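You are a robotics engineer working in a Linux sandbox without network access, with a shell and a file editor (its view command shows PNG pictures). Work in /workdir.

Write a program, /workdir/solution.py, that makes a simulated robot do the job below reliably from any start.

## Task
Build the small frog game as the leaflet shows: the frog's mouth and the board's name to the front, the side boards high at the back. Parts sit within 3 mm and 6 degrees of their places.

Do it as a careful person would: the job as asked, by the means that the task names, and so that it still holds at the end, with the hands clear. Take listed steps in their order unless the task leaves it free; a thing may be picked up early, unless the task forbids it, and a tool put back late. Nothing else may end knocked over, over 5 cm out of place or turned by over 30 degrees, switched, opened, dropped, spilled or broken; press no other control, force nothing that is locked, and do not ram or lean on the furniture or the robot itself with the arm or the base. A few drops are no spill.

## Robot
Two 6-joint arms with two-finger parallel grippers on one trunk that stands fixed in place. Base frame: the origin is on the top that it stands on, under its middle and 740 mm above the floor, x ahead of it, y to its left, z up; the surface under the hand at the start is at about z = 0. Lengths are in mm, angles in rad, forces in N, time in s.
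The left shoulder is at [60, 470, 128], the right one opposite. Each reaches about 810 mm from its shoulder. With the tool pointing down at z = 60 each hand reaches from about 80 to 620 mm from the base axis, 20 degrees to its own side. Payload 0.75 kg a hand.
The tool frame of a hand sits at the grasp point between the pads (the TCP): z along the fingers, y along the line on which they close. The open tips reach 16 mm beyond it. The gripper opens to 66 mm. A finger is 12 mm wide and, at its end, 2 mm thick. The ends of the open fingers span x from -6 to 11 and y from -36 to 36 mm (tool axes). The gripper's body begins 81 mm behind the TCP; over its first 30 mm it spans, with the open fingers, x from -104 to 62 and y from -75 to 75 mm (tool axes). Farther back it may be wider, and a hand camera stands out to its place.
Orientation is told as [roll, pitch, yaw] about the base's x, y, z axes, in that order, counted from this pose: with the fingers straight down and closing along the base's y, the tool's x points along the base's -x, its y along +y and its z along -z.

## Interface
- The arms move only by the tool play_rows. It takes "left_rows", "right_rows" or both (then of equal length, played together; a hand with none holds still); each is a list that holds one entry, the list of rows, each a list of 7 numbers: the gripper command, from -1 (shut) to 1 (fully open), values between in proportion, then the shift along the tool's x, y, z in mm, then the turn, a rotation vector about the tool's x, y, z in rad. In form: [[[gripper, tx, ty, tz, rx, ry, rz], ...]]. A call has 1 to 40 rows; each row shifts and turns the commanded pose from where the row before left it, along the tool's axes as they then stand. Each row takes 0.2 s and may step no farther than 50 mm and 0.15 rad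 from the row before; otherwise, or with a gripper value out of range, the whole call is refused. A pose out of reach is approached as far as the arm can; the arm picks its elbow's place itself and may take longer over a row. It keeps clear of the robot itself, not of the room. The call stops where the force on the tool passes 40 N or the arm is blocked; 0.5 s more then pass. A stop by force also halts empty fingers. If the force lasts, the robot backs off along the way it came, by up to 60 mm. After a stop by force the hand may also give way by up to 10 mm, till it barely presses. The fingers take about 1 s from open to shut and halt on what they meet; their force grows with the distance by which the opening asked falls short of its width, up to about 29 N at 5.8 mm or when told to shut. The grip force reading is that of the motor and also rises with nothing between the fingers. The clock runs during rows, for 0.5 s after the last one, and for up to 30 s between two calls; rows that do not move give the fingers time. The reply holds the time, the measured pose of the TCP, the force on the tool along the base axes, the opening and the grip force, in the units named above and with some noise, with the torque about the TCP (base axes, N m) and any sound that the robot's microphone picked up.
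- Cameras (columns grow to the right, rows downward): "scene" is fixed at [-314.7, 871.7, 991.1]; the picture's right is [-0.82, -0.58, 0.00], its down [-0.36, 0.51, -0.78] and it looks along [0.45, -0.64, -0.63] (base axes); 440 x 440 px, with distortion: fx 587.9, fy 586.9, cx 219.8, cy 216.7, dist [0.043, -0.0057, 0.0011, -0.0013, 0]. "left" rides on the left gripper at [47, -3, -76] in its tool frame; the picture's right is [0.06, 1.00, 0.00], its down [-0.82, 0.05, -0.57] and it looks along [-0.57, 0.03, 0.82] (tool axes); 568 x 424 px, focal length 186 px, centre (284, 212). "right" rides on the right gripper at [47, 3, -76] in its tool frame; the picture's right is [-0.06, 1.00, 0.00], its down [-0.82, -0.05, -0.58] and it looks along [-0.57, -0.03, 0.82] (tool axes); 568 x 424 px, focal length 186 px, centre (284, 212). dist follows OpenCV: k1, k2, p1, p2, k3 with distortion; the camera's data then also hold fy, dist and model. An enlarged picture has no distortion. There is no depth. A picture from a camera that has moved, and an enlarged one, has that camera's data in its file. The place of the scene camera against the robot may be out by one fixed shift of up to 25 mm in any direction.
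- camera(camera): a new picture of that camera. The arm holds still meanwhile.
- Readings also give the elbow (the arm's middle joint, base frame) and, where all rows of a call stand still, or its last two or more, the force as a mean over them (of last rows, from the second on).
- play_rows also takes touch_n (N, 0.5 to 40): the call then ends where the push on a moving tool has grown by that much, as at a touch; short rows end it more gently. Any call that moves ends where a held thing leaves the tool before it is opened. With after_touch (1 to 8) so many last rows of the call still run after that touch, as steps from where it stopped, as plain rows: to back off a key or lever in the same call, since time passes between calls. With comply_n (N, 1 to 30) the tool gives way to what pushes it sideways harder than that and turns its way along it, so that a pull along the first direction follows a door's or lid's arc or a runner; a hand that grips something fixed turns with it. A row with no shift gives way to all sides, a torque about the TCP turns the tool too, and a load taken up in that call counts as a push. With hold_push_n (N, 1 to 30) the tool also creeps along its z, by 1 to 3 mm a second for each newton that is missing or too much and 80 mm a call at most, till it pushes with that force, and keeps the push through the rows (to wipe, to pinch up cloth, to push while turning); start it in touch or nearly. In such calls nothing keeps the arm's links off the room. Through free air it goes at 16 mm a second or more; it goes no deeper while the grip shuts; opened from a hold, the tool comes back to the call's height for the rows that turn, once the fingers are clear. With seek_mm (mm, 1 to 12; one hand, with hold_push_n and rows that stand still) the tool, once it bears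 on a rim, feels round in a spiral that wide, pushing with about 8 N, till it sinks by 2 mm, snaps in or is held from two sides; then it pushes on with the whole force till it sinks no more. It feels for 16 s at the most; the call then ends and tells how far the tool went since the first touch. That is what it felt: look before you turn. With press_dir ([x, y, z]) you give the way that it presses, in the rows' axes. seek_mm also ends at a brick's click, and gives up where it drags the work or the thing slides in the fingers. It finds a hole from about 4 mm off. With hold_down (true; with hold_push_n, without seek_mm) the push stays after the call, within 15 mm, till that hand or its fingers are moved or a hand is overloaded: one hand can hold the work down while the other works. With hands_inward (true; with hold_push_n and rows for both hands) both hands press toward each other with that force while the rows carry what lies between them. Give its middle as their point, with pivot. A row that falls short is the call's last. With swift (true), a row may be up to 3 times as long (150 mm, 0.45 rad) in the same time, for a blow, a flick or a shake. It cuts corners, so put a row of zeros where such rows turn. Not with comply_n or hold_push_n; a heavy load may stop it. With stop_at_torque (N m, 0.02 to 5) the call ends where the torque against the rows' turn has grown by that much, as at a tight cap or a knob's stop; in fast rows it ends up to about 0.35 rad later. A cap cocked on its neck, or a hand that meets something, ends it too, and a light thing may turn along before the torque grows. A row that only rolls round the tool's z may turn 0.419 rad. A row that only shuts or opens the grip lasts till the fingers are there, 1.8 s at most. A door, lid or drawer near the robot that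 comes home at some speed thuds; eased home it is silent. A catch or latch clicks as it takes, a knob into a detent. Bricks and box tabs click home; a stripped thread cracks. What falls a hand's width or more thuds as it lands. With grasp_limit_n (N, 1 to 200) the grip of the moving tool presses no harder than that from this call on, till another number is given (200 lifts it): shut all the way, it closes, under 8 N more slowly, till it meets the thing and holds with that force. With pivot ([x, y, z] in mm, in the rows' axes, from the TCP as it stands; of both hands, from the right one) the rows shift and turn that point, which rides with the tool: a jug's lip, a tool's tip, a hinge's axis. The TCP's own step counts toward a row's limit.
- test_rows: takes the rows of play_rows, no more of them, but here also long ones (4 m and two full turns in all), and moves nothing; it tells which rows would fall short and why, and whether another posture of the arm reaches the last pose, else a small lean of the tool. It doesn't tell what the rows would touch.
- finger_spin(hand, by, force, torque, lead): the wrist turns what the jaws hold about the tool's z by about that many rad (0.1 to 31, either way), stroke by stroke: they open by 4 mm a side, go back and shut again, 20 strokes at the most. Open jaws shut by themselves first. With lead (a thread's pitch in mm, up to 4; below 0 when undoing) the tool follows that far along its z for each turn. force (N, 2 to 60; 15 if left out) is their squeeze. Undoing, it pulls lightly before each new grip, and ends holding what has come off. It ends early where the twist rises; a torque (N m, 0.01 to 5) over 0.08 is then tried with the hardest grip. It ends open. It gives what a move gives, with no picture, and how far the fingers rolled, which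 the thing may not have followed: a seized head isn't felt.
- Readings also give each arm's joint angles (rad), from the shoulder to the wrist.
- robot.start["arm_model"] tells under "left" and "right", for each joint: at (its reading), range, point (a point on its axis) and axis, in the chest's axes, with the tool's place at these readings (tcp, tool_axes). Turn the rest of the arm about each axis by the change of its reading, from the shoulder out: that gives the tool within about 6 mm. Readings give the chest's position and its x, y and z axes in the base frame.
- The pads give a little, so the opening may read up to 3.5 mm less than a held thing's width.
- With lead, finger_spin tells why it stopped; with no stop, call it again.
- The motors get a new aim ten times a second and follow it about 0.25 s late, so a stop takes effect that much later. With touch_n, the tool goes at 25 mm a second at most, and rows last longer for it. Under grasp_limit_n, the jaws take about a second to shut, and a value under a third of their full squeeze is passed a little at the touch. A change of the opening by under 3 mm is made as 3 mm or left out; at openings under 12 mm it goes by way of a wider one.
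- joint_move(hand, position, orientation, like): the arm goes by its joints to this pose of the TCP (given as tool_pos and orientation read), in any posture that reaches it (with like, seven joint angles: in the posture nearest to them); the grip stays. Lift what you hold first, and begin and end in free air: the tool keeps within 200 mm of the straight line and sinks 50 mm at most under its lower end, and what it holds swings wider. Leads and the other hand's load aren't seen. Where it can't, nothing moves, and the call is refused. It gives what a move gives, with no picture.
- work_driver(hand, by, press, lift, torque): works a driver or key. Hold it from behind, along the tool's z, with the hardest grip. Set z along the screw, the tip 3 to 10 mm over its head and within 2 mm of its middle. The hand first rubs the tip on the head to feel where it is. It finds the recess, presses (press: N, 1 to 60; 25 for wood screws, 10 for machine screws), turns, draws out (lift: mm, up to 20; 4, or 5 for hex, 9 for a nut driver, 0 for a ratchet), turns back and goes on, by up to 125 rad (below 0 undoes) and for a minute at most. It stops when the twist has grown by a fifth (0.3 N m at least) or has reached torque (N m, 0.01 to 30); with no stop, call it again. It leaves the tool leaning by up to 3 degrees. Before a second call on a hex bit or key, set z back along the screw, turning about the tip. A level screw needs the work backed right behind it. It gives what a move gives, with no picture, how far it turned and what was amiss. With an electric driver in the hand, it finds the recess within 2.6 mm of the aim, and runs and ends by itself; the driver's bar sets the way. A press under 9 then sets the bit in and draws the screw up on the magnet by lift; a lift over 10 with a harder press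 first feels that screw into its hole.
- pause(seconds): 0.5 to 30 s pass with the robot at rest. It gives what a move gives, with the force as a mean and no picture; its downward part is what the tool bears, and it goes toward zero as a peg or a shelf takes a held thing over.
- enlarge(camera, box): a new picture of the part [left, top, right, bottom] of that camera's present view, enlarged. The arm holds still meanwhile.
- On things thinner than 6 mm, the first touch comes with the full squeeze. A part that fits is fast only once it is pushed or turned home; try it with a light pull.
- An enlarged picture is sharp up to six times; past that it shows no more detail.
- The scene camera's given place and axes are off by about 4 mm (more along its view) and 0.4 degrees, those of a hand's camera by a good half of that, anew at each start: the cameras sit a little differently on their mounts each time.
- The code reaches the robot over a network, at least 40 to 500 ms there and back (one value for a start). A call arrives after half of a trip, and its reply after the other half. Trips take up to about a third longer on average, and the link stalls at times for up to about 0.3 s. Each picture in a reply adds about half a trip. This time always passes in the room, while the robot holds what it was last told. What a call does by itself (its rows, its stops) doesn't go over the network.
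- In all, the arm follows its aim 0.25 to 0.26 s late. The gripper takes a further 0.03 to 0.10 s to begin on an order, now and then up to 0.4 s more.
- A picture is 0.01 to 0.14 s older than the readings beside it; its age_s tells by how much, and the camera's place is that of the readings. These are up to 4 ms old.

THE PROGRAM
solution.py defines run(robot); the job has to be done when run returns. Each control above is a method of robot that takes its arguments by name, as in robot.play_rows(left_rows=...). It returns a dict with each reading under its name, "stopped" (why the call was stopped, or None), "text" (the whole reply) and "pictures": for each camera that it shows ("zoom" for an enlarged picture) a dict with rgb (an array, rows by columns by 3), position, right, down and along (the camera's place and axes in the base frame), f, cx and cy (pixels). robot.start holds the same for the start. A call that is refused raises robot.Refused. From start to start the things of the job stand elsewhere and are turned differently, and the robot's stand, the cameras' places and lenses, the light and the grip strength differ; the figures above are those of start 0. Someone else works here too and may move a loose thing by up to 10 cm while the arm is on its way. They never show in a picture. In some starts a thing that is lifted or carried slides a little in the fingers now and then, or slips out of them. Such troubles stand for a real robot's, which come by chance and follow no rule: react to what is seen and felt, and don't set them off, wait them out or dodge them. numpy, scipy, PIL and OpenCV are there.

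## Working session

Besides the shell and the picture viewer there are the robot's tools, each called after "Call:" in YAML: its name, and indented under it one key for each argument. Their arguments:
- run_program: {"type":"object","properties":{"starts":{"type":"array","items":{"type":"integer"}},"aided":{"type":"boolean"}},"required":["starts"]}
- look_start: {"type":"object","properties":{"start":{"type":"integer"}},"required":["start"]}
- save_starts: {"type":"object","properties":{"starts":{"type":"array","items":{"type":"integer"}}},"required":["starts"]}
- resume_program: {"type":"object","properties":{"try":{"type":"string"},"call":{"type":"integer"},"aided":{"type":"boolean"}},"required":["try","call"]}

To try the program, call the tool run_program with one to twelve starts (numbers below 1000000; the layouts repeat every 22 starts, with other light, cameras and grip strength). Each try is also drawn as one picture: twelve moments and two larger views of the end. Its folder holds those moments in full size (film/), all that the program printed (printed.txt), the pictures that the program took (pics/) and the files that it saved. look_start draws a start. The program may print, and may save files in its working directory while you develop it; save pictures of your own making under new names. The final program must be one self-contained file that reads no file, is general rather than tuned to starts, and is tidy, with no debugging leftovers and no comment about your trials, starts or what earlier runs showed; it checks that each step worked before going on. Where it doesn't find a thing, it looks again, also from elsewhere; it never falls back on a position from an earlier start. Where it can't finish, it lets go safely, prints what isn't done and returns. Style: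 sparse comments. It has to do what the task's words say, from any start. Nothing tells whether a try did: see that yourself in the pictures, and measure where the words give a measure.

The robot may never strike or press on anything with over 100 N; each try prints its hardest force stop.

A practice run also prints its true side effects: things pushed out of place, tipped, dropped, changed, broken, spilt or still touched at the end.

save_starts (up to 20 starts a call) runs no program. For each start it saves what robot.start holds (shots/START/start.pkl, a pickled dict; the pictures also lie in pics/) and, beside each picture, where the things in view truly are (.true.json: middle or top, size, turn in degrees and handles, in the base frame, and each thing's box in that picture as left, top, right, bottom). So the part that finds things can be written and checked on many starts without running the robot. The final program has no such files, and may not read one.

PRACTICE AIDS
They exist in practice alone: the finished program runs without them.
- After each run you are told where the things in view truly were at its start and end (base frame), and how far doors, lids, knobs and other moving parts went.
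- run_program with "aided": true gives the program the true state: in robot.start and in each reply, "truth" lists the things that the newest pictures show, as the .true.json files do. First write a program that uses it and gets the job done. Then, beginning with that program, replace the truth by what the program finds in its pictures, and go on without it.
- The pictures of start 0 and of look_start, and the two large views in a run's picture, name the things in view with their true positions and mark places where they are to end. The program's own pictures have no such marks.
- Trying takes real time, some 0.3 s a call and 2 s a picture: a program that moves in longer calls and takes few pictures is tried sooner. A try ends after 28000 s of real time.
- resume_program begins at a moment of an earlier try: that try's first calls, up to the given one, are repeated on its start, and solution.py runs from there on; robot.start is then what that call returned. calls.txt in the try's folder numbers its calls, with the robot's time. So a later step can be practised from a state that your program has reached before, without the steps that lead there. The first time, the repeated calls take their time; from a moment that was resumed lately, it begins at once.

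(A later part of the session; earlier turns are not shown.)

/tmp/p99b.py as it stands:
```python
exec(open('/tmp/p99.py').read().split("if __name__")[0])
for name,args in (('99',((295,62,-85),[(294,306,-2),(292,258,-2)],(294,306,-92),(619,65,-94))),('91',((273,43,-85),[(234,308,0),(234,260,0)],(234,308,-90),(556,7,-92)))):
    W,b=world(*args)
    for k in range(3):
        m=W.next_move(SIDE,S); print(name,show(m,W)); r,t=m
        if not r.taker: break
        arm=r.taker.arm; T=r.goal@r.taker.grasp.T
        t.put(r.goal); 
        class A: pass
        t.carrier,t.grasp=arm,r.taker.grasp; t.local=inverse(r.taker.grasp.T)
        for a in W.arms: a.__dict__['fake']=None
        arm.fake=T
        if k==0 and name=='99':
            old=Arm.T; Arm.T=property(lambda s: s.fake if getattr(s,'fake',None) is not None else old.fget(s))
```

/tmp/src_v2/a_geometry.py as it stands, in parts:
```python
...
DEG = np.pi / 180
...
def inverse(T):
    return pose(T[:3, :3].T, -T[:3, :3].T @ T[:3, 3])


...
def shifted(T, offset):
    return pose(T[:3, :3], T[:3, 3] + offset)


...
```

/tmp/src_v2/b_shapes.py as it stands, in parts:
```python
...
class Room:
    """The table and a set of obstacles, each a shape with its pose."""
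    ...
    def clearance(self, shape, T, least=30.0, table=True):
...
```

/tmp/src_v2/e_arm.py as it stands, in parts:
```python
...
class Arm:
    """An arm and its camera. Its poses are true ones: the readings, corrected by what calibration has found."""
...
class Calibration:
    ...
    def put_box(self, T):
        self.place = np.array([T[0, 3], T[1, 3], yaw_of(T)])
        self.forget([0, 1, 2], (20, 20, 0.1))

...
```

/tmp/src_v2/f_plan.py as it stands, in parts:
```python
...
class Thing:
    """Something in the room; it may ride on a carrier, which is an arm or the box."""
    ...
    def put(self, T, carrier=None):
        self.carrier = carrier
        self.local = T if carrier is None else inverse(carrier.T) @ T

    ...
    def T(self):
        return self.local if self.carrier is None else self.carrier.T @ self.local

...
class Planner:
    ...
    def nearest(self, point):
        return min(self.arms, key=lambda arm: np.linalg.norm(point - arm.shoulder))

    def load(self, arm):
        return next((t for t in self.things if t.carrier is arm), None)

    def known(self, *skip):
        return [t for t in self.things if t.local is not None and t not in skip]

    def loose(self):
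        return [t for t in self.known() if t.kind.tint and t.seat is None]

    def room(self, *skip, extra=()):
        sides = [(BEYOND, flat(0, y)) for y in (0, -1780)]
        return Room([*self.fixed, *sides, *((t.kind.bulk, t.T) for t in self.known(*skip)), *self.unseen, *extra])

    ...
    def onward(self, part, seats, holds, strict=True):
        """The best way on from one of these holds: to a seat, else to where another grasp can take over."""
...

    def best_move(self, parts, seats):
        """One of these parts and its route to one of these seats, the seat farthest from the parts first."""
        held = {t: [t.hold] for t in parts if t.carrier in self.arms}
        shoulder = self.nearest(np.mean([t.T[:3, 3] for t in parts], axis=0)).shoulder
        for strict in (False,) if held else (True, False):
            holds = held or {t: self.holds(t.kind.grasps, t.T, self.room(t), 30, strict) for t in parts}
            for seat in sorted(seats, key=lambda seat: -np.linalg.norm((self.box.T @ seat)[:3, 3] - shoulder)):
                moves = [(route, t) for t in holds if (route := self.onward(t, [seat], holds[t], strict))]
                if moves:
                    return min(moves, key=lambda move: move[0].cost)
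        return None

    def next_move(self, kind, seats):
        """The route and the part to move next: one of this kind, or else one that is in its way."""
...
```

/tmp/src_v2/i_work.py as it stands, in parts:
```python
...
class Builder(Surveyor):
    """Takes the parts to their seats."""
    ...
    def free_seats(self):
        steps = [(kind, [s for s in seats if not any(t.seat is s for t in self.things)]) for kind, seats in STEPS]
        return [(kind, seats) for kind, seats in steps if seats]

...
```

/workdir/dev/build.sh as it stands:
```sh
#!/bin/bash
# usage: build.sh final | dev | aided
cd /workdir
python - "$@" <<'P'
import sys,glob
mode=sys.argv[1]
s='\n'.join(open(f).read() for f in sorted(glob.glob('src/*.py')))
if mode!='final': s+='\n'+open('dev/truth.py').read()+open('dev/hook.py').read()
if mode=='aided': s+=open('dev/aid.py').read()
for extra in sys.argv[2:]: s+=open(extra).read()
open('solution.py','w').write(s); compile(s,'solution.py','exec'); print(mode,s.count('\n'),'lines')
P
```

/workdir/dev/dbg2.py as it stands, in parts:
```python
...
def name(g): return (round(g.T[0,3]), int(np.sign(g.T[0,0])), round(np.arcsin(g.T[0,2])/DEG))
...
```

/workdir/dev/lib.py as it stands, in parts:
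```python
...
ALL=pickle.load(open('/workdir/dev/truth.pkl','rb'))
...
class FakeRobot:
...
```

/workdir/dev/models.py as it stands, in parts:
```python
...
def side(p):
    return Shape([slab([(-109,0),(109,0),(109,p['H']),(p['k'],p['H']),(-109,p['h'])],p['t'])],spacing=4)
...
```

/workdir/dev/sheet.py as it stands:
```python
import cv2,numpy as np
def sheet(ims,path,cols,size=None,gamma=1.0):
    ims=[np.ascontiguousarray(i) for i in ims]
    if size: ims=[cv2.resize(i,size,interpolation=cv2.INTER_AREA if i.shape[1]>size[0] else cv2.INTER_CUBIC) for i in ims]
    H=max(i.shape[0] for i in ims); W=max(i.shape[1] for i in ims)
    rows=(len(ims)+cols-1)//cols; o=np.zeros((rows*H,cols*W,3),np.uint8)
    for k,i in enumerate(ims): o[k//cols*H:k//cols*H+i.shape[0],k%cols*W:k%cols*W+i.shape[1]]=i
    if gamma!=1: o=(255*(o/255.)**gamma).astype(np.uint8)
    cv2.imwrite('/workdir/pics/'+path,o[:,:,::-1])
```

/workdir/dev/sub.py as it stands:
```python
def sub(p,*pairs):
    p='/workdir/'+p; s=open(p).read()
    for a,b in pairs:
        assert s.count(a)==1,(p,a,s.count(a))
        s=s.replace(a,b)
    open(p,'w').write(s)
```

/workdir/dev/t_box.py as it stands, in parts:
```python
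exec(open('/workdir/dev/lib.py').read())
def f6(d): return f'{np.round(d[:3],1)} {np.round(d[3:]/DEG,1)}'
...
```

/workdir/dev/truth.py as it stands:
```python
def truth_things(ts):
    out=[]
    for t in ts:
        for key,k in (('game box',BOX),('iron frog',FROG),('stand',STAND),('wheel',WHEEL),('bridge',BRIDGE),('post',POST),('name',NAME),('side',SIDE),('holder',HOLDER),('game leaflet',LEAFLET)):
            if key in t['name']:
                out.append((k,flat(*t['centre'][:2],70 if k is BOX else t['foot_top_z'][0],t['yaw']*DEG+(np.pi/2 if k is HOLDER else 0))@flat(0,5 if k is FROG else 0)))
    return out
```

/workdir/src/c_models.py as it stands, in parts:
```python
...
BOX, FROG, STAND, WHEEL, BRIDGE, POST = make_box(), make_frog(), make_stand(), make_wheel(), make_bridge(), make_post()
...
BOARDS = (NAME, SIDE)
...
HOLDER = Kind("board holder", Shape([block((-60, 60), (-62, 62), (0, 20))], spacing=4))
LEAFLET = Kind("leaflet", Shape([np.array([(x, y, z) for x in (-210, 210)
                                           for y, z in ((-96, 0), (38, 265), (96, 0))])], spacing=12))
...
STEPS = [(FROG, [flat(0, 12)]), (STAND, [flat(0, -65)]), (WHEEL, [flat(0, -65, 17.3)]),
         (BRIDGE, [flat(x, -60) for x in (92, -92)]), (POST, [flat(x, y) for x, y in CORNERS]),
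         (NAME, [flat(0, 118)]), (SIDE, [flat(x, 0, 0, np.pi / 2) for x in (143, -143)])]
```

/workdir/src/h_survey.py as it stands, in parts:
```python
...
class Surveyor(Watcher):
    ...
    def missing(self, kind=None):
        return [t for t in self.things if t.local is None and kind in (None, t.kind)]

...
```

```bash
cd /workdir; ls -l --time-style=full-iso runs/053_start*/film.png | awk '{print $6,$7,$9}'; python - <<'P'
exec(open('dev/sub.py').read())
sub('src/f_plan.py',('''    def best_move(self, parts, seats):
        """One of these parts and its route to one of these seats, the seat farthest from the parts first."""
        held = {t: [t.hold] for t in parts if t.carrier in self.arms}
        shoulder = self.nearest(np.mean([t.T[:3, 3] for t in parts], axis=0)).shoulder
        for strict in (False,) if held else (True, False):
            holds = held or {t: self.holds(t.kind.grasps, t.T, self.room(t), 30, strict) for t in parts}
            for seat in sorted(seats, key=lambda seat: -np.linalg.norm((self.box.T @ seat)[:3, 3] - shoulder)):
                moves = [(route, t) for t in holds if (route := self.onward(t, [seat], holds[t], strict))]
                if moves:
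                    return min(moves, key=lambda move: move[0].cost)
        return None
''','''    def walls_in(self, board, seat):
        """Whether this board, on that seat, leaves no way to take another one."""
        seated = [(board.kind.bulk, self.box.T @ seat)]
        return any(not self.holds(t.grasps, t.T, self.room(t, board, extra=seated), 30, True)
                   for t in self.loose() if t.kind is board.kind and t is not board)

    def best_move(self, parts, seats):
        """One of these parts and its route to one of these seats, the seat farthest from the waiting parts first."""
        kind, held = parts[0].kind, {t: [t.hold] for t in parts if t.carrier in self.arms}
        waiting = [t for t in self.loose() if t.kind is kind and t not in held] or parts
        shoulder = self.nearest(np.mean([t.T[:3, 3] for t in waiting], axis=0)).shoulder
        for strict in (False,) if held else (True, False):
            holds = held or {t: self.holds(kind.grasps, t.T, self.room(t), 30, strict) for t in parts}
            for seat in sorted(seats, key=lambda seat: -np.linalg.norm((self.box.T @ seat)[:3, 3] - shoulder)):
                moves = [(route, t) for t in holds if (route := self.onward(t, [seat], holds[t], strict))]
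                if moves:
                    return min(moves, key=lambda move: (kind in BOARDS and self.walls_in(move[1], seat), move[0].cost))
        return None
'''))
P
python /tmp/p99b.py; sed -n 60,120p dev/lib.py; cat dev/truth.py; python - <<'P'
import pickle
A=pickle.load(open('/workdir/dev/truth.pkl','rb')); print(type(A), list(A)[:30] if isinstance(A,dict) else len(A)); print(A[0])
P
```

```text
1970-01-01 00:00:00.000000000 runs/053_start101/film.png
1970-01-01 00:00:00.000000000 runs/053_start104/film.png
1970-01-01 00:00:00.000000000 runs/053_start105/film.png
1970-01-01 00:00:00.000000000 runs/053_start108/film.png
1970-01-01 00:00:00.000000000 runs/053_start109/film.png
1970-01-01 00:00:00.000000000 runs/053_start114/film.png
1970-01-01 00:00:00.000000000 runs/053_start90/film.png
1970-01-01 00:00:00.000000000 runs/053_start91/film.png
1970-01-01 00:00:00.000000000 runs/053_start94/film.png
1970-01-01 00:00:00.000000000 runs/053_start95/film.png
1970-01-01 00:00:00.000000000 runs/053_start97/film.png
1970-01-01 00:00:00.000000000 runs/053_start99/film.png
99 (np.float64(26.0), 'left', 'part y 306', 'handover', array([260., -60., 200.]), array([-45.,   0.,  34.]))
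99 (np.float64(1.3), 'right', 'part y -60', 'seat', array([307., -80.,  70.]), array([70.,  0., 42.]))
91 (np.float64(16.2), 'left', 'part y 308', 'handover', array([320., -60., 200.]), array([69.,  0., 41.]))
91 (np.float64(0.5), 'right', 'part y -60', 'seat', array([285., -99.,  70.]), array([-20.,   0.,  27.]))
    oth=[]
    for solids,T,m in e['others']:
        key=np.vstack(solids).round(2).tobytes()
        if key not in _SH: _SH[key]=Shape(solids,spacing=30)
        oth.append((_SH[key],T,m))
    return v,oth
def entry(e):
    vs=[unpack(x) for x in e['views']]
    return [v for v,_ in vs],KINDS.get(e['kind']),[o for _,o in vs]
def show(run,ids,name='a.png',cols=2,s=1.3,gamma=.75,cropped=False):
    L=runlog(run); ims=[]
    for i in ids:
        vs,k,oths=entry(L[i])
        for v,oth in zip(vs,oths):
            im=draw(v,[(k.shape,L[i]['fit'])] if k else [],oth,s=s,gamma=gamma)
            if cropped: im=fitto(crop(v,k.shape,L[i]['fit'],im,s=s,pad=25),500,400)
            im=np.ascontiguousarray(im); cv2.putText(im,f"{i} {L[i]['share']:.2f}",(4,16),0,.55,(255,255,255),2); ims.append(im)
    sheet(ims,name,cols)
def state(run,n):
    d=pickle.loads(pickle.load(open(sorted(glob.glob(f'/workdir/runs/{run}*/states.pkl'),key=len)[0],'rb'))[n])
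    class R: start=d['start']; Refused=ValueError
    for p in R.start['pictures'].values(): p['rgb']=np.zeros((424,568,3),np.uint8)
    W=Builder(R); W.box.place,W.box.cov=d['place'],d['cov']; vars(W).update(d['extra']); W.things=[]
    SEATS=[s for _,ss in STEPS for s in ss]
    for a,s in zip(W.arms,d['arms']):
        a.friction.state,a.friction.cov=s.pop('fs'),s.pop('fc'); vars(a).update(s)
    for name,local,who,seat,width in d['things']:
        t=Thing(KINDS[name]); t.local=local; t.grasp=Grasp(**width) if isinstance(width,dict) else Grasp(None,width,width+12) if width else None
        t.carrier=None if who is None else W.box if who=='box' else W.arms[who]; t.seat=None if seat is None else SEATS[seat]; W.things.append(t)
    return W
def tilt(T): return round(np.arccos(-T[2,2])/DEG)
def truth_things(ts):
    out=[]
    for t in ts:
        for key,k in (('game box',BOX),('iron frog',FROG),('stand',STAND),('wheel',WHEEL),('bridge',BRIDGE),('post',POST),('name',NAME),('side',SIDE),('holder',HOLDER),('game leaflet',LEAFLET)):
            if key in t['name']:
                out.append((k,flat(*t['centre'][:2],70 if k is BOX else t['foot_top_z'][0],t['yaw']*DEG+(np.pi/2 if k is HOLDER else 0))@flat(0,5 if k is FROG else 0)))
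    return out
<class 'dict'> [0, 1, 2, 3, 4, 5, 6, 7, 8, 9, 10, 11, 12, 13, 14, 15, 16, 17, 18, 19]
[{'name': 'frog game box', 'centre': [247.0, 73.0, 44.0], 'size': [320.0, 270.0, 88.0], 'yaw': -83.0, 'tilt': 0, 'foot_top_z': [0.0, 88.0], 'box': [156, 0, 509, 207]}, {'name': 'grooved corner post', 'centre': [391.0, -274.0, 35.0], 'size': [26.0, 26.0, 70.0], 'yaw': 93.0, 'tilt': 0, 'foot_top_z': [0.0, 70.0], 'box': [65, 173, 125, 197]}, {'name': 'grooved corner post', 'centre': [294.0, -349.0, 35.0], 'size': [26.0, 26.0, 70.0], 'yaw': -101.0, 'tilt': 0, 'foot_top_z': [0.0, 70.0], 'box': [0, 107, 43, 139]}, {'name': 'grooved corner post', 'centre': [347.0, -326.0, 35.0], 'size': [26.0, 26.0, 70.0], 'yaw': 46.0, 'tilt': 0, 'foot_top_z': [0.0, 70.0], 'box': [4, 143, 80, 184]}, {'name': 'grooved corner post', 'centre': [49.0, -306.0, 35.0], 'size': [26.0, 26.0, 70.0], 'yaw': -89.0, 'tilt': 0, 'foot_top_z': [0.0, 70.0]}, {'name': 'green name board', 'centre': [311.0, 398.0, 60.0], 'size': [268.0, 6.0, 108.0], 'yaw': 20.0, 'tilt': 0, 'foot_top_z': [6.0, 114.0], 'box': [500, 37, 568, 217]}, {'name': 'red side board', 'centre': [328.0, 353.0, 40.0], 'size': [218.0, 6.0, 68.0], 'yaw': 20.0, 'tilt': 0, 'foot_top_z': [6.0, 74.0], 'box': [471, 77, 527, 217]}, {'name': 'red side board', 'centre': [344.0, 308.0, 40.0], 'size': [218.0, 6.0, 68.0], 'yaw': 20.0, 'tilt': 0, 'foot_top_z': [6.0, 74.0], 'box': [438, 91, 483, 211]}, {'name': 'green iron frog', 'centre': [303.0, -185.0, 30.0], 'size': [78.0, 57.0, 60.0], 'yaw': -58.0, 'tilt': 0, 'foot_top_z': [0.0, 60.0], 'box': [104, 100, 180, 158]}, {'name': 'black mill stand', 'centre': [467.0, -374.0, 22.0], 'size': [92.0, 46.0, 43.0], 'yaw': 150.0, 'tilt': 0, 'foot_top_z': [0.0, 43.0]}, {'name': 'brass paddle wheel', 'centre': [477.0, -235.0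, 15.0], 'size': [72.0, 30.0, 30.0], 'yaw': -145.0, 'tilt': 0, 'foot_top_z': [0.0, 30.0], 'box': [147, 223, 168, 239]}, {'name': 'black iron bridge', 'centre': [170.0, -218.0, 19.0], 'size': [66.0, 18.0, 39.0], 'yaw': 119.0, 'tilt': 0, 'foot_top_z': [0.0, 39.0], 'box': [36, 0, 70, 27]}, {'name': 'black iron bridge', 'centre': [165.0, -360.0, 19.0], 'size': [66.0, 18.0, 39.0], 'yaw': 20.0, 'tilt': 0, 'foot_top_z': [0.0, 39.0]}, {'name': 'frog game leaflet', 'centre': [591.0, 104.0, 133.0], 'size': [420.0, 193.0, 265.0], 'yaw': -85.0, 'tilt': 0, 'foot_top_z': [0.0, 265.0], 'box': [198, 224, 444, 424]}, {'name': 'wooden board holder', 'centre': [328.0, 353.0, 10.0], 'size': [124.0, 120.0, 20.0], 'yaw': -70.0, 'tilt': 0, 'foot_top_z': [0.0, 20.0], 'box': [431, 106, 528, 196]}]
```

```bash
cd /workdir; cat > /tmp/stress.py <<'P'
exec(open('/workdir/dev/lib.py').read())
old=Arm.T; Arm.T=property(lambda s: s.fake if getattr(s,'fake',None) is not None else old.fget(s))
def world(n,shift=None):
    W=Builder(FakeRobot(n)); ts=truth_things(ALL[n])
    for k,T in ts:
        if k is BOX: B=T
        elif k in BOARDS: W.missing(k)[0].put(T)
        elif k in (HOLDER,LEAFLET): W.things.append(Thing(k,T))
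    if shift is not None:
        room=Room([(t.kind.bulk,t.T) for t in W.known() if t.kind is not BOX]+W.fixed)
        for s in np.linspace(1,0,11):
            C=shifted(B,s*np.array([*shift,0.]))
            if room.clearance(BOX.bulk,C,table=False)>12: break
        B=C
    W.box.put_box(B)
    for kind,seats in STEPS[:5]:
        for s in seats:
            t=W.missing(kind)[0]; t.put(W.box.T@s,W.box); t.seat=s
    return W
def play(W):
    log=[]
    for _ in range(12):
        due=W.free_seats()
        if not due: return 'ok  ',log
        m=W.next_move(*due[0])
        if not m: return 'FAIL',log+['no way '+due[0][0].name]
        r,t=m
        if r.taker:
            a=r.taker.arm; a.fake=r.goal@r.taker.grasp.T; t.carrier,t.grasp,t.local=a,r.taker.grasp,inverse(r.taker.grasp.T)
            log.append(f'{t.kind.name[:4]} {r.arm.side[0]}>{a.side[0]} {r.cost:.0f}')
        else:
            for a in W.arms: a.fake=None
            t.put(W.box.T@r.seat,W.box); t.seat=r.seat; log.append(f'{t.kind.name[:4]} {r.arm.side[0]} y{t.T[1,3]:.0f} {r.cost:.0f}')
    return 'LOOP',log
shift=eval(sys.argv[1])
for n in range(20):
    W=world(n,shift); t0=time.process_time(); res,log=play(W)
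    print(n,np.round(W.box.T[:2,3]),'%.0f'%(np.arctan2(W.box.T[1,0],W.box.T[0,0])/DEG),res,'%.0fs'%(time.process_time()-t0),'; '.join(log),flush=True)
P
export OMP_NUM_THREADS=1 OPENBLAS_NUM_THREADS=1; (timeout 560 python /tmp/stress.py None > /tmp/s0.txt 2>&1 &  timeout 560 python /tmp/stress.py "(-30,60)" > /tmp/s1.txt 2>&1; wait); cat /tmp/s0.txt; echo; cat /tmp/s1.txt
```

```text
0 [247.  73.] -83 ok   6s name l y87 1; side l>r 17; side r y-69 1; side l y215 1
1 [325.  11.] -88 ok   6s name l y15 8; side l>r 17; side r y-132 1; side l y154 1
2 [347.  50.] -91 ok   3s name l y48 11; side l>r 17; side r y-93 2; side l y193 1
3 [273.  43.] -85 ok   9s name l y53 4; side l>r 16; side r y-99 1; side l y185 1
4 [278.  29.] -176 ok   4s name l>r 19; name r y-89 0; side l y39 5; side l y19 2
5 [301. -15.] -91 ok   6s name l y-17 6; side l>r 16; side r y-158 1; side l y128 1
6 [265.  -6.] 17 ok   3s name l y107 1; side l y36 3; side l y-48 4
7 [353.  24.] -87 ok   6s name l y30 7; side l>r 17; side r y-119 1; side l y167 1
8 [357.  25.] -92 ok   3s name l y21 15; side l>r 17; side r y-118 2; side l y168 2
9 [358. -19.] -92 ok   4s name l>r 20; name r y-23 1; side l>r 17; side r y-162 2; side l y124 1
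10 [333.  31.] -92 ok   7s name l y27 7; side l>r 17; side r y-112 2; side l y174 1
11 [350.  27.] -89 ok   5s name l y29 9; side l>r 17; side r y-116 2; side l y170 1
12 [315.  30.] -87 ok   6s name l y36 6; side l>r 16; side r y-113 1; side l y173 1
13 [355.  11.] -92 ok   8s name l y7 12; side l>r 17; side r y-132 2; side l y154 1
14 [318.  60.] 87 ok   9s name l y66 2; side l>r 19; side r y-83 2; side l y203 1
15 [345. -36.] -93 ok   5s name l y-42 10; side l>r 17; side r y-179 2; side l y107 2
16 [306.  82.] -5 ok   1s name l y200 0; side l y70 2; side l y94 3
17 [327.  29.] -172 ok   4s name l>r 19; name r y-88 0; side l y49 7; side l y9 2
18 [343.   7.] -86 ok   11s name l y15 6; side l>r 17; side r y-136 2; side l y150 1
19 [226.  53.] 3 ok   2s name l y171 0; side l y60 1; side l>r 31; side r y46 9

0 [238.  91.] -83 ok   5s name l y105 1; side l y-51 17; side l y233 1
1 [295.  71.] -88 ok   10s name l y75 3; side l>r 17; side r y-72 1; side l y214 1
2 [317. 110.] -91 ok   3s name l y108 3; side l y-33 11; side l y253 1
3 [261.  67.] -85 ok   11s name l y77 2; side l>r 21; side r y-75 2; side l y209 3
4 [251.  83.] -176 ok   4s name l>r 19; name r y-35 0; side l y93 3; side l y73 3
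5 [283.  21.] -91 ok   7s name l y19 4; side l>r 16; side r y-122 1; side l y164 1
6 [235.  54.] 17 ok   3s name l y167 0; side l y96 1; side l y12 4
7 [326.  78.] -87 ok   6s name l y84 2; side l>r 17; side r y-65 1; side l y221 2
8 [348.  43.] -92 ok   4s name l y39 11; side l>r 17; side r y-100 2; side l y186 2
9 [331.  35.] -92 ok   5s name l y31 7; side l>r 20; side r y-108 2; side l y178 1
10 [330.  37.] -92 ok   5s name l y33 7; side l>r 17; side r y-106 2; side l y180 1
11 [332.  63.] -89 ok   6s name l y65 5; side l>r 17; side r y-80 2; side l y206 3
12 [294.  72.] -87 ok   7s name l y78 3; side l>r 16; side r y-71 1; side l y215 2
13 [331.  59.] -92 ok   13s name l y55 5; side l y202 3; side l>r 19; side r y-84 2
14 [294. 108.] 87 ok   3s name l y114 3; side l y-35 3; side l y251 4
15 [336. -18.] -93 ok   4s name l y-24 8; side l>r 17; side r y-161 2; side l y125 8
16 [285. 124.] -5 ok   3s name l y242 0; side l y112 2; side l>r 29; side r>l 19; side l y136 5
17 [300.  83.] -172 ok   4s name l>r 19; name r y-34 0; side l y103 4; side l y63 3
18 [325.  43.] -86 ok   9s name l y51 3; side l>r 26; side r y-100 1; side l y186 4
19 [223.  59.] 3 ok   1s name l y177 0; side l y66 1; side l>r 31; side r y52 9
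```

```bash
cd /workdir; export OMP_NUM_THREADS=1 OPENBLAS_NUM_THREADS=1; (for s in "(0,100)" "(70,-70)"; do timeout 270 python /tmp/stress.py "$s"; done > /tmp/s2.txt 2>&1 &  for s in "(-70,-70)" "(70,70)"; do timeout 270 python /tmp/stress.py "$s"; done > /tmp/s3.txt 2>&1; wait); cat /tmp/s2.txt /tmp/s3.txt | awk '{n++} / ok /{k++} END{print k" of "n}'; grep -hv ' ok ' /tmp/s2.txt /tmp/s3.txt
```

```text
80 of 80
```

```bash
cd /workdir; dev/build.sh final; awk 'length>124' solution.py | wc -l; grep -nE "open\(|pickle|truth|imwrite" solution.py | head; rm -rf /tmp/src_v3; cp -r src /tmp/src_v3; cp solution.py /tmp/final_v3.py
```

```text
final 2026 lines
0
```

Call:
run_program:
  starts: [99,88,100,107,111,113,118,120,121,124,125,128]

```text
start 99: the program ran to its end; ended at 1196 s after 521 calls; force stops 0; side effects: none; picture: runs/054_start99/film.png
truly, at the start (base frame, mm): frog game box middle [350.0, 27.0, 44.0], turned -89.0 degrees; grooved corner post middle [383.0, -247.0, 35.0], turned -81.0 degrees; grooved corner post middle [448.0, -182.0, 35.0], turned -114.0 degrees; grooved corner post middle [473.0, -317.0, 35.0], turned 30.0 degrees; grooved corner post middle [118.0, -315.0, 35.0], turned -145.0 degrees; green name board middle [296.0, 353.0, 60.0], turned -3.0 degrees; red side board middle [294.0, 305.0, 40.0], turned -3.0 degrees; red side board middle [292.0, 257.0, 40.0], turned -3.0 degrees; green iron frog middle [238.0, -201.0, 30.0], turned -112.0 degrees; black mill stand middle [591.0, -359.0, 22.0], turned 60.0 degrees; brass paddle wheel middle [88.0, -252.0, 15.0], turned -167.0 degrees; black iron bridge middle [312.0, -419.0, 19.0], turned 25.0 degrees; black iron bridge middle [255.0,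 -336.0, 19.0], turned -158.0 degrees; wooden board holder middle [294.0, 305.0, 10.0], turned -93.0 degrees; frog game leaflet middle [619.0, 65.0, 133.0], turned -94.0 degrees
truly, at the end (base frame, mm): frog game box middle [350.0, 27.0, 44.0], turned -89.0 degrees; grooved corner post middle [466.0, 172.0, 105.0], turned 91.0 degrees; grooved corner post middle [471.0, -114.0, 105.0], turned -176.0 degrees; grooved corner post middle [230.0, 167.0, 105.0], turned 0.0 degrees; grooved corner post middle [235.0, -119.0, 105.0], turned -1.0 degrees; green name board middle [468.0, 29.0, 124.0], turned -89.0 degrees; red side board middle [349.0, 169.0, 104.0], turned 1.0 degrees; red side board middle [352.0, -117.0, 104.0], turned 1.0 degrees; green iron frog middle [359.0, 27.0, 100.0], turned -89.0 degrees; black mill stand middle [285.0, 25.0, 92.0], turned 91.0 degrees; brass paddle wheel middle [284.0, 26.0, 103.0], turned -89.0 degrees; black iron bridge middle [289.0, 118.0, 89.0], turned -88.0 degrees; black iron bridge middle [292.0, -65.0, 89.0], turned -89.0 degrees; wooden board holder middle [294.0, 305.0, 10.0], turned -93.0 degrees
the bridge isn't seen in the hand
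the frog game is built

start 88: the program ran to its end; ended at 1151 s after 486 calls; force stops 0; side effects: none; picture: runs/054_start88/film.png
truly, at the start (base frame, mm): frog game box middle [247.0, 74.0, 44.0], turned -83.0 degrees; grooved corner post middle [391.0, -274.0, 35.0], turned 93.0 degrees; grooved corner post middle [294.0, -349.0, 35.0], turned -101.0 degrees; grooved corner post middle [347.0, -326.0, 35.0], turned 46.0 degrees; grooved corner post middle [49.0, -306.0, 35.0], turned -89.0 degrees; green name board middle [311.0, 398.0, 60.0], turned 20.0 degrees; red side board middle [327.0, 353.0, 40.0], turned 20.0 degrees; red side board middle [344.0, 308.0, 40.0], turned 20.0 degrees; green iron frog middle [303.0, -184.0, 30.0], turned -58.0 degrees; black mill stand middle [467.0, -374.0, 22.0], turned 151.0 degrees; brass paddle wheel middle [477.0, -235.0, 15.0], turned -145.0 degrees; black iron bridge middle [170.0, -218.0, 19.0], turned 119.0 degrees; black iron bridge middle [165.0, -360.0, 19.0], turned 20.0 degrees; frog game leaflet middle [591.0, 104.0, 133.0], turned -85.0 degrees; wooden board holder middle [327.0, 353.0, 10.0], turned -70.0 degrees
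truly, at the end (base frame, mm): frog game box middle [247.0, 74.0, 44.0], turned -83.0 degrees; grooved corner post middle [380.0, -55.0, 105.0], turned -173.0 degrees; grooved corner post middle [146.0, -83.0, 105.0], turned -85.0 degrees; grooved corner post middle [347.0, 229.0, 105.0], turned -82.0 degrees; grooved corner post middle [112.0, 201.0, 105.0], turned -174.0 degrees; green name board middle [364.0, 86.0, 124.0], turned -84.0 degrees; red side board middle [230.0, 214.0, 104.0], turned 7.0 degrees; red side board middle [264.0, -69.0, 104.0], turned 7.0 degrees; green iron frog middle [255.0, 75.0, 100.0], turned -83.0 degrees; black mill stand middle [182.0, 66.0, 92.0], turned -83.0 degrees; brass paddle wheel middle [181.0, 64.0, 103.0], turned -84.0 degrees; black iron bridge middle [176.0, 157.0, 89.0], turned 97.0 degrees; black iron bridge middle [198.0, -24.0, 89.0], turned -83.0 degrees; wooden board holder middle [324.0, 363.0, 10.0], turned -69.0 degrees
the frog game is built

start 100: the program ran to its end; ended at 1256 s after 571 calls; force stops 0; side effects: none; picture: runs/054_start100/film.png
truly, at the start (base frame, mm): frog game box middle [315.0, 30.0, 44.0], turned -87.0 degrees; grooved corner post middle [197.0, -476.0, 35.0], turned -96.0 degrees; grooved corner post middle [245.0, -252.0, 35.0], turned -16.0 degrees; grooved corner post middle [502.0, -271.0, 35.0], turned -84.0 degrees; grooved corner post middle [232.0, -394.0, 35.0], turned 159.0 degrees; green name board middle [248.0, 358.0, 60.0], turned 5.0 degrees; red side board middle [252.0, 311.0, 40.0], turned 5.0 degrees; red side board middle [256.0, 263.0, 40.0], turned 5.0 degrees; green iron frog middle [370.0, -198.0, 30.0], turned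 74.0 degrees; black mill stand middle [339.0, -447.0, 22.0], turned -145.0 degrees; brass paddle wheel middle [416.0, -351.0, 15.0], turned -19.0 degrees; black iron bridge middle [62.0, -281.0, 19.0], turned -97.0 degrees; black iron bridge middle [548.0, -207.0, 19.0], turned -93.0 degrees; frog game leaflet middle [619.0, 80.0, 133.0], turned -81.0 degrees; wooden board holder middle [252.0, 311.0, 10.0], turned -85.0 degrees
truly, at the end (base frame, mm): frog game box middle [315.0, 30.0, 44.0], turned -87.0 degrees; grooved corner post middle [205.0, -118.0, 105.0], turned -87.0 degrees; grooved corner post middle [426.0, 179.0, 105.0], turned -177.0 degrees; grooved corner post middle [190.0, 167.0, 105.0], turned -88.0 degrees; grooved corner post middle [440.0, -106.0, 105.0], turned 3.0 degrees; green name board middle [433.0, 36.0, 124.0], turned -87.0 degrees; red side board middle [322.0, -111.0, 104.0], turned 3.0 degrees; red side board middle [309.0, 173.0, 104.0], turned 3.0 degrees; green iron frog middle [324.0, 31.0, 100.0], turned -87.0 degrees; black mill stand middle [249.0, 28.0, 92.0], turned 93.0 degrees; brass paddle wheel middle [249.0, 28.0, 103.0], turned -87.0 degrees; black iron bridge middle [251.0, 120.0, 89.0], turned 93.0 degrees; black iron bridge middle [260.0, -64.0, 89.0], turned 93.0 degrees; wooden board holder middle [252.0, 310.0, 10.0], turned -85.0 degrees
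the side board doesn't sit right
the frog game is built

start 107: the program ran to its end; ended at 999 s after 436 calls; force stops 0; side effects: none; picture: runs/054_start107/film.png
truly, at the start (base frame, mm): frog game box middle [226.0, 53.0, 44.0], turned 3.0 degrees; grooved corner post middle [3.0, -168.0, 35.0], turned 172.0 degrees; grooved corner post middle [191.0, -196.0, 35.0], turned 112.0 degrees; grooved corner post middle [284.0, -354.0, 35.0], turned 40.0 degrees; grooved corner post middle [381.0, -215.0, 35.0], turned -111.0 degrees; green name board middle [387.0, 371.0, 60.0], turned -27.0 degrees; red side board middle [365.0, 328.0, 40.0], turned -27.0 degrees; red side board middle [343.0, 285.0, 40.0], turned -27.0 degrees; green iron frog middle [109.0, -153.0, 30.0], turned -61.0 degrees; black mill stand middle [261.0, -251.0, 22.0], turned 71.0 degrees; brass paddle wheel middle [485.0, -231.0, 15.0], turned -84.0 degrees; black iron bridge middle [407.0, -279.0, 19.0], turned -5.0 degrees; black iron bridge middle [166.0, -252.0, 19.0], turned 165.0 degrees; frog game leaflet middle [595.0, 49.0, 133.0], turned -94.0 degrees; wooden board holder middle [365.0, 328.0, 10.0], turned -117.0 degrees
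truly, at the end (base frame, mm): frog game box middle [226.0, 53.0, 44.0], turned 3.0 degrees; grooved corner post middle [363.0, 178.0, 105.0], turned -177.0 degrees; grooved corner post middle [89.0, -71.0, 105.0], turned -87.0 degrees; grooved corner post middle [78.0, 165.0, 105.0], turned 3.0 degrees; grooved corner post middle [375.0, -57.0, 105.0], turned -178.0 degrees; green name board middle [220.0, 171.0, 124.0], turned 3.0 degrees; red side board middle [369.0, 61.0, 104.0], turned 93.0 degrees; red side board middle [84.0, 48.0, 104.0], turned 93.0 degrees; green iron frog middle [225.0, 62.0, 100.0], turned 3.0 degrees; black mill stand middle [229.0, -12.0, 92.0], turned 3.0 degrees; brass paddle wheel middle [229.0, -13.0, 103.0], turned -177.0 degrees; black iron bridge middle [322.0, -2.0, 89.0], turned -177.0 degrees; black iron bridge middle [137.0, -11.0, 89.0], turned 2.0 degrees; wooden board holder middle [365.0, 329.0, 10.0], turned -117.0 degrees
the frog game is built

start 111: the program ran to its end; ended at 984 s after 498 calls; force stops 0; side effects: none; picture: runs/054_start111/film.png
truly, at the start (base frame, mm): frog game box middle [325.0, 11.0, 44.0], turned -88.0 degrees; grooved corner post middle [387.0, -355.0, 35.0], turned 136.0 degrees; grooved corner post middle [347.0, -492.0, 35.0], turned -84.0 degrees; grooved corner post middle [529.0, -267.0, 35.0], turned 89.0 degrees; grooved corner post middle [299.0, -321.0, 35.0], turned 130.0 degrees; green name board middle [280.0, 364.0, 60.0], turned 1.0 degrees; red side board middle [281.0, 316.0, 40.0], turned 1.0 degrees; red side board middle [282.0, 268.0, 40.0], turned 1.0 degrees; green iron frog middle [184.0, -271.0, 30.0], turned -66.0 degrees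; black mill stand middle [375.0, -244.0, 22.0], turned -91.0 degrees; brass paddle wheel middle [439.0, -422.0, 15.0], turned -26.0 degrees; black iron bridge middle [187.0, -422.0, 19.0], turned 138.0 degrees; black iron bridge middle [140.0, -111.0, 19.0], turned 107.0 degrees; frog game leaflet middle [611.0, 69.0, 133.0], turned -85.0 degrees; wooden board holder middle [281.0, 316.0, 10.0], turned -89.0 degrees
truly, at the end (base frame, mm): frog game box middle [325.0, 11.0, 44.0], turned -88.0 degrees; grooved corner post middle [439.0, 157.0, 105.0], turned 5.0 degrees; grooved corner post middle [212.0, -135.0, 105.0], turned -178.0 degrees; grooved corner post middle [203.0, 150.0, 105.0], turned 92.0 degrees; grooved corner post middle [447.0, -129.0, 105.0], turned 2.0 degrees; green name board middle [443.0, 14.0, 124.0], turned -89.0 degrees; red side board middle [330.0, -131.0, 104.0], turned 2.0 degrees; red side board middle [320.0, 152.0, 104.0], turned 2.0 degrees; green iron frog middle [334.0, 11.0, 100.0], turned -88.0 degrees; black mill stand middle [260.0, 9.0, 92.0], turned 92.0 degrees; brass paddle wheel middle [259.0, 9.0, 103.0], turned 92.0 degrees; black iron bridge middle [268.0, -83.0, 89.0], turned 91.0 degrees; black iron bridge middle [262.0, 101.0, 89.0], turned 92.0 degrees; wooden board holder middle [281.0, 318.0, 10.0], turned -89.0 degrees
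the frog game is built

start 113: the program ran to its end; ended at 1082 s after 542 calls; force stops 0; side effects: none; picture: runs/054_start113/film.png
truly, at the start (base frame, mm): frog game box middle [273.0, 43.0, 44.0], turned -85.0 degrees; grooved corner post middle [197.0, -290.0, 35.0], turned -144.0 degrees; grooved corner post middle [263.0, -316.0, 35.0], turned -144.0 degrees; grooved corner post middle [320.0, -393.0, 35.0], turned 98.0 degrees; grooved corner post middle [374.0, -258.0, 35.0], turned -175.0 degrees; green name board middle [235.0, 356.0, 60.0], turned 0.0 degrees; red side board middle [234.0, 308.0, 40.0], turned 0.0 degrees; red side board middle [234.0, 260.0, 40.0], turned 0.0 degrees; green iron frog middle [59.0, -122.0, 30.0], turned -65.0 degrees; black mill stand middle [1.0, -284.0, 22.0], turned -51.0 degrees; brass paddle wheel middle [248.0, -453.0, 15.0], turned -160.0 degrees; black iron bridge middle [175.0, -383.0, 19.0], turned -12.0 degrees; black iron bridge middle [212.0, -225.0, 19.0], turned 178.0 degrees; frog game leaflet middle [556.0, 7.0, 133.0], turned -92.0 degrees; wooden board holder middle [234.0, 308.0, 10.0], turned -90.0 degrees
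truly, at the end (base frame, mm): frog game box middle [272.0, 42.0, 44.0], turned -85.0 degrees; grooved corner post middle [403.0, -90.0, 105.0], turned 6.0 degrees; grooved corner post middle [142.0, 174.0, 105.0], turned -173.0 degrees; grooved corner post middle [377.0, 195.0, 105.0], turned 3.0 degrees; grooved corner post middle [168.0, -111.0, 105.0], turned -177.0 degrees; green name board middle [389.0, 53.0, 124.0], turned -85.0 degrees; red side board middle [285.0, -101.0, 104.0], turned 5.0 degrees; red side board middle [260.0, 185.0, 104.0], turned 5.0 degrees; green iron frog middle [280.0, 42.0, 100.0], turned -85.0 degrees; black mill stand middle [207.0, 36.0, 92.0], turned 96.0 degrees; brass paddle wheel middle [207.0, 36.0, 103.0], turned 96.0 degrees; black iron bridge middle [221.0, -56.0, 89.0], turned 95.0 degrees; black iron bridge middle [204.0, 128.0, 89.0], turned -85.0 degrees; wooden board holder middle [233.0, 312.0, 10.0], turned -89.0 degrees
the frog game is built

start 118: the program ran to its end; ended at 1045 s after 461 calls; force stops 0; side effects: none; picture: runs/054_start118/film.png
truly, at the start (base frame, mm): frog game box middle [357.0, 25.0, 44.0], turned -92.0 degrees; grooved corner post middle [283.0, -358.0, 35.0], turned -77.0 degrees; grooved corner post middle [122.0, -166.0, 35.0], turned -45.0 degrees; grooved corner post middle [541.0, -459.0, 35.0], turned -52.0 degrees; grooved corner post middle [464.0, -480.0, 35.0], turned 136.0 degrees; green name board middle [300.0, 350.0, 60.0], turned -20.0 degrees; red side board middle [284.0, 305.0, 40.0], turned -20.0 degrees; red side board middle [267.0, 260.0, 40.0], turned -20.0 degrees; green iron frog middle [323.0, -262.0, 30.0], turned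 -105.0 degrees; black mill stand middle [409.0, -292.0, 22.0], turned 93.0 degrees; brass paddle wheel middle [175.0, -308.0, 15.0], turned 13.0 degrees; black iron bridge middle [221.0, -412.0, 19.0], turned -54.0 degrees; black iron bridge middle [493.0, -265.0, 19.0], turned -2.0 degrees; wooden board holder middle [284.0, 305.0, 10.0], turned -110.0 degrees; frog game leaflet middle [645.0, 108.0, 133.0], turned -89.0 degrees
truly, at the end (base frame, mm): frog game box middle [357.0, 25.0, 44.0], turned -92.0 degrees; grooved corner post middle [245.0, 173.0, 105.0], turned 86.0 degrees; grooved corner post middle [481.0, 163.0, 105.0], turned -1.0 degrees; grooved corner post middle [469.0, -122.0, 105.0], turned -3.0 degrees; grooved corner post middle [233.0, -112.0, 105.0], turned 89.0 degrees; green name board middle [475.0, 20.0, 124.0], turned -92.0 degrees; red side board middle [351.0, -116.0, 104.0], turned -2.0 degrees; red side board middle [364.0, 167.0, 104.0], turned -2.0 degrees; green iron frog middle [365.0, 25.0, 100.0], turned -92.0 degrees; black mill stand middle [292.0, 28.0, 92.0], turned -92.0 degrees; brass paddle wheel middle [293.0, 28.0, 103.0], turned -92.0 degrees; black iron bridge middle [293.0, -64.0, 89.0], turned -93.0 degrees; black iron bridge middle [300.0, 119.0, 89.0], turned 88.0 degrees; wooden board holder middle [284.0, 306.0, 10.0], turned -110.0 degrees
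the frog game is built

start 120: the program ran to its end; ended at 1310 s after 535 calls; force stops 0; side effects: none; picture: runs/054_start120/film.png
truly, at the start (base frame, mm): frog game box middle [333.0, 31.0, 44.0], turned -92.0 degrees; grooved corner post middle [547.0, -371.0, 35.0], turned 42.0 degrees; grooved corner post middle [488.0, -446.0, 35.0], turned -14.0 degrees; grooved corner post middle [519.0, -140.0, 35.0], turned 173.0 degrees; grooved corner post middle [222.0, -228.0, 35.0], turned -43.0 degrees; green name board middle [337.0, 341.0, 60.0], turned -19.0 degrees; red side board middle [321.0, 296.0, 40.0], turned -19.0 degrees; red side board middle [306.0, 251.0, 40.0], turned -19.0 degrees; green iron frog middle [367.0, -219.0, 30.0], turned 119.0 degrees; black mill stand middle [462.0, -321.0, 22.0], turned -5.0 degrees; brass paddle wheel middle [225.0, -328.0, 15.0], turned 77.0 degrees; black iron bridge middle [239.0, -486.0, 19.0], turned 163.0 degrees; black iron bridge middle [131.0, -228.0, 19.0], turned 89.0 degrees; wooden board holder middle [321.0, 296.0, 10.0], turned -109.0 degrees; frog game leaflet middle [651.0, 45.0, 133.0], turned -91.0 degrees
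truly, at the end (base frame, mm): frog game box middle [333.0, 31.0, 44.0], turned -92.0 degrees; grooved corner post middle [445.0, -116.0, 105.0], turned -2.0 degrees; grooved corner post middle [209.0, -107.0, 105.0], turned -92.0 degrees; grooved corner post middle [220.0, 178.0, 105.0], turned 176.0 degrees; grooved corner post middle [456.0, 169.0, 105.0], turned 179.0 degrees; green name board middle [451.0, 26.0, 124.0], turned -92.0 degrees; red side board middle [326.0, -111.0, 104.0], turned -2.0 degrees; red side board middle [339.0, 173.0, 104.0], turned -2.0 degrees; green iron frog middle [341.0, 31.0, 100.0], turned -92.0 degrees; black mill stand middle [267.0, 33.0, 92.0], turned -92.0 degrees; brass paddle wheel middle [267.0, 33.0, 103.0], turned -92.0 degrees; black iron bridge middle [269.0, -58.0, 89.0], turned -92.0 degrees; black iron bridge middle [276.0, 125.0, 89.0], turned -92.0 degrees; wooden board holder middle [322.0, 299.0, 10.0], turned -109.0 degrees
the frog game is built

start 121: the program ran to its end; ended at 1230 s after 605 calls; force stops 0; side effects: none; picture: runs/054_start121/film.png
truly, at the start (base frame, mm): frog game box middle [350.0, 27.0, 44.0], turned -89.0 degrees; grooved corner post middle [383.0, -247.0, 35.0], turned -81.0 degrees; grooved corner post middle [448.0, -182.0, 35.0], turned -114.0 degrees; grooved corner post middle [473.0, -317.0, 35.0], turned 30.0 degrees; grooved corner post middle [118.0, -315.0, 35.0], turned -145.0 degrees; green name board middle [296.0, 353.0, 60.0], turned -3.0 degrees; red side board middle [294.0, 305.0, 40.0], turned -3.0 degrees; red side board middle [292.0, 257.0, 40.0], turned -3.0 degrees; green iron frog middle [238.0, -201.0, 30.0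], turned -112.0 degrees; black mill stand middle [591.0, -359.0, 22.0], turned 60.0 degrees; brass paddle wheel middle [88.0, -252.0, 15.0], turned -167.0 degrees; black iron bridge middle [312.0, -419.0, 19.0], turned 25.0 degrees; black iron bridge middle [255.0, -336.0, 19.0], turned -158.0 degrees; frog game leaflet middle [619.0, 65.0, 133.0], turned -94.0 degrees; wooden board holder middle [294.0, 305.0, 10.0], turned -93.0 degrees
truly, at the end (base frame, mm): frog game box middle [350.0, 28.0, 44.0], turned -89.0 degrees; grooved corner post middle [466.0, 173.0, 105.0], turned -179.0 degrees; grooved corner post middle [470.0, -113.0, 105.0], turned 177.0 degrees; grooved corner post middle [230.0, 169.0, 105.0], turned 0.0 degrees; grooved corner post middle [234.0, -116.0, 105.0], turned -178.0 degrees; green name board middle [468.0, 30.0, 124.0], turned -89.0 degrees; red side board middle [349.0, 172.0, 104.0], turned 1.0 degrees; red side board middle [351.0, -113.0, 104.0], turned 1.0 degrees; green iron frog middle [357.0, 28.0, 100.0], turned -89.0 degrees; black mill stand middle [284.0, 28.0, 92.0], turned 91.0 degrees; brass paddle wheel middle [284.0, 27.0, 103.0], turned -89.0 degrees; black iron bridge middle [289.0, 120.0, 89.0], turned -89.0 degrees; black iron bridge middle [292.0, -65.0, 89.0], turned -89.0 degrees; wooden board holder middle [294.0, 306.0, 10.0], turned -92.0 degrees
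the side board doesn't sit right
the side board doesn't sit right
the frog game is built

start 124: the program ran to its end; ended at 3288 s after 1182 calls; force stops 0; side effects: none; picture: runs/054_start124/film.png
truly, at the start (base frame, mm): frog game box middle [318.0, 60.0, 44.0], turned 87.0 degrees; grooved corner post middle [93.0, -250.0, 35.0], turned 23.0 degrees; grooved corner post middle [356.0, -257.0, 35.0], turned 144.0 degrees; grooved corner post middle [356.0, -422.0, 35.0], turned 117.0 degrees; grooved corner post middle [101.0, -167.0, 35.0], turned 63.0 degrees; green name board middle [361.0, 399.0, 60.0], turned 2.0 degrees; red side board middle [362.0, 351.0, 40.0], turned 2.0 degrees; red side board middle [364.0, 303.0, 40.0], turned 2.0 degrees; green iron frog middle [231.0, -196.0, 30.0], turned -92.0 degrees; black mill stand middle [256.0, -410.0, 22.0], turned 78.0 degrees; brass paddle wheel middle [335.0, -348.0, 15.0], turned -62.0 degrees; black iron bridge middle [255.0, -300.0, 19.0], turned -118.0 degrees; black iron bridge middle [449.0, -233.0, 19.0], turned 79.0 degrees; frog game leaflet middle [637.0, 156.0, 133.0], turned -97.0 degrees; wooden board holder middle [362.0, 351.0, 10.0], turned -88.0 degrees
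truly, at the end (base frame, mm): frog game box middle [318.0, 60.0, 44.0], turned 87.0 degrees; grooved corner post middle [193.0, -78.0, 105.0], turned 88.0 degrees; grooved corner post middle [207.0, 208.0, 105.0], turned -2.0 degrees; grooved corner post middle [429.0, -89.0, 105.0], turned -95.0 degrees; grooved corner post middle [442.0, 197.0, 105.0], turned 83.0 degrees; green name board middle [208.0, 64.0, 124.0], turned 84.0 degrees; red side board middle [324.0, 266.0, 14.0], turned 174.0 degrees; red side board middle [311.0, -83.0, 104.0], turned 178.0 degrees; green iron frog middle [309.0, 60.0, 100.0], turned 88.0 degrees; black mill stand middle [382.0, 56.0, 92.0], turned 88.0 degrees; brass paddle wheel middle [383.0, 56.0, 103.0], turned -92.0 degrees; black iron bridge middle [373.0, -35.0, 89.0], turned 87.0 degrees; black iron bridge middle [381.0, 148.0, 89.0], turned 87.0 degrees; wooden board holder middle [361.0, 352.0, 10.0], turned -88.0 degrees
stopped in row 10 (right hand): the held thing left the tool; the commanded pose is now the measured one
the frog has slipped out of the hand
the frog was missed
the post doesn't sit right
the post has shifted in the hand
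the post has shifted in the hand
the post has shifted in the hand
the post has shifted in the hand
the post has shifted in the hand
the side board doesn't sit right
not found: side board
not found: side board
not found: side board
not found: side board
not in place: 1 x side board

start 125: the program ran to its end; ended at 1214 s after 545 calls; force stops 0; side effects: none; picture: runs/054_start125/film.png
truly, at the start (base frame, mm): frog game box middle [345.0, -36.0, 44.0], turned -93.0 degrees; grooved corner post middle [223.0, -253.0, 35.0], turned -31.0 degrees; grooved corner post middle [188.0, -452.0, 35.0], turned 123.0 degrees; grooved corner post middle [538.0, -419.0, 35.0], turned -126.0 degrees; grooved corner post middle [443.0, -435.0, 35.0], turned 117.0 degrees; green name board middle [268.0, 275.0, 60.0], turned -9.0 degrees; red side board middle [260.0, 228.0, 40.0], turned -9.0 degrees; red side board middle [253.0, 180.0, 40.0], turned -9.0 degrees; green iron frog middle [284.0, -353.0, 30.0], turned -92.0 degrees; black mill stand middle [321.0, -267.0, 22.0], turned -172.0 degrees; brass paddle wheel middle [430.0, -277.0, 15.0], turned -150.0 degrees; black iron bridge middle [204.0, -378.0, 19.0], turned 177.0 degrees; black iron bridge middle [626.0, -284.0, 19.0], turned -95.0 degrees; wooden board holder middle [260.0, 228.0, 10.0], turned -99.0 degrees
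truly, at the end (base frame, mm): frog game box middle [345.0, -36.0, 44.0], turned -93.0 degrees; grooved corner post middle [456.0, -186.0, 105.0], turned 177.0 degrees; grooved corner post middle [220.0, -172.0, 105.0], turned -90.0 degrees; grooved corner post middle [471.0, 100.0, 105.0], turned 177.0 degrees; grooved corner post middle [236.0, 113.0, 105.0], turned -96.0 degrees; green name board middle [463.0, -44.0, 124.0], turned -93.0 degrees; red side board middle [338.0, -178.0, 104.0], turned -3.0 degrees; red side board middle [354.0, 106.0, 104.0], turned -3.0 degrees; green iron frog middle [354.0, -36.0, 100.0], turned -93.0 degrees; black mill stand middle [280.0, -32.0, 92.0], turned -93.0 degrees; brass paddle wheel middle [280.0, -33.0, 103.0], turned -93.0 degrees; black iron bridge middle [280.0, -124.0, 89.0], turned 87.0 degrees; black iron bridge middle [291.0, 59.0, 89.0], turned 86.0 degrees; wooden board holder middle [260.0, 228.0, 10.0], turned -99.0 degrees
the bridge has shifted in the hand
the frog game is built

start 128: the program ran to its end; ended at 1313 s after 560 calls; force stops 0; side effects: none; picture: runs/054_start128/film.png
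truly, at the start (base frame, mm): frog game box middle [343.0, 7.0, 44.0], turned -86.0 degrees; grooved corner post middle [514.0, -382.0, 35.0], turned -27.0 degrees; grooved corner post middle [382.0, -410.0, 35.0], turned -132.0 degrees; grooved corner post middle [633.0, -315.0, 35.0], turned 20.0 degrees; grooved corner post middle [507.0, -304.0, 35.0], turned 166.0 degrees; green name board middle [341.0, 334.0, 60.0], turned -2.0 degrees; red side board middle [340.0, 286.0, 40.0], turned -2.0 degrees; red side board middle [338.0, 238.0, 40.0], turned -2.0 degrees; green iron frog middle [285.0, -251.0, 30.0], turned -128.0 degrees; black mill stand middle [225.0, -414.0, 22.0], turned -5.0 degrees; brass paddle wheel middle [287.0, -348.0, 15.0], turned 173.0 degrees; black iron bridge middle [93.0, -123.0, 19.0], turned 47.0 degrees; black iron bridge middle [397.0, -281.0, 19.0], turned 24.0 degrees; wooden board holder middle [340.0, 286.0, 10.0], turned -92.0 degrees; frog game leaflet middle [655.0, -1.0, 133.0], turned -92.0 degrees
truly, at the end (base frame, mm): frog game box middle [343.0, 7.0, 44.0], turned -86.0 degrees; grooved corner post middle [470.0, -127.0, 105.0], turned -176.0 degrees; grooved corner post middle [451.0, 157.0, 105.0], turned 6.0 degrees; grooved corner post middle [234.0, -144.0, 105.0], turned 4.0 degrees; grooved corner post middle [216.0, 141.0, 105.0], turned -176.0 degrees; green name board middle [460.0, 14.0, 124.0], turned -86.0 degrees; red side board middle [351.0, -136.0, 104.0], turned 4.0 degrees; red side board middle [333.0, 148.0, 104.0], turned 4.0 degrees; green iron frog middle [351.0, 8.0, 100.0], turned -86.0 degrees; black mill stand middle [278.0, 3.0, 92.0], turned -86.0 degrees; brass paddle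 wheel middle [277.0, 3.0, 103.0], turned -86.0 degrees; black iron bridge middle [276.0, 94.0, 89.0], turned 94.0 degrees; black iron bridge middle [289.0, -89.0, 89.0], turned 93.0 degrees; wooden board holder middle [339.0, 286.0, 10.0], turned -92.0 degrees
the side board doesn't sit right
the frog game is built
```

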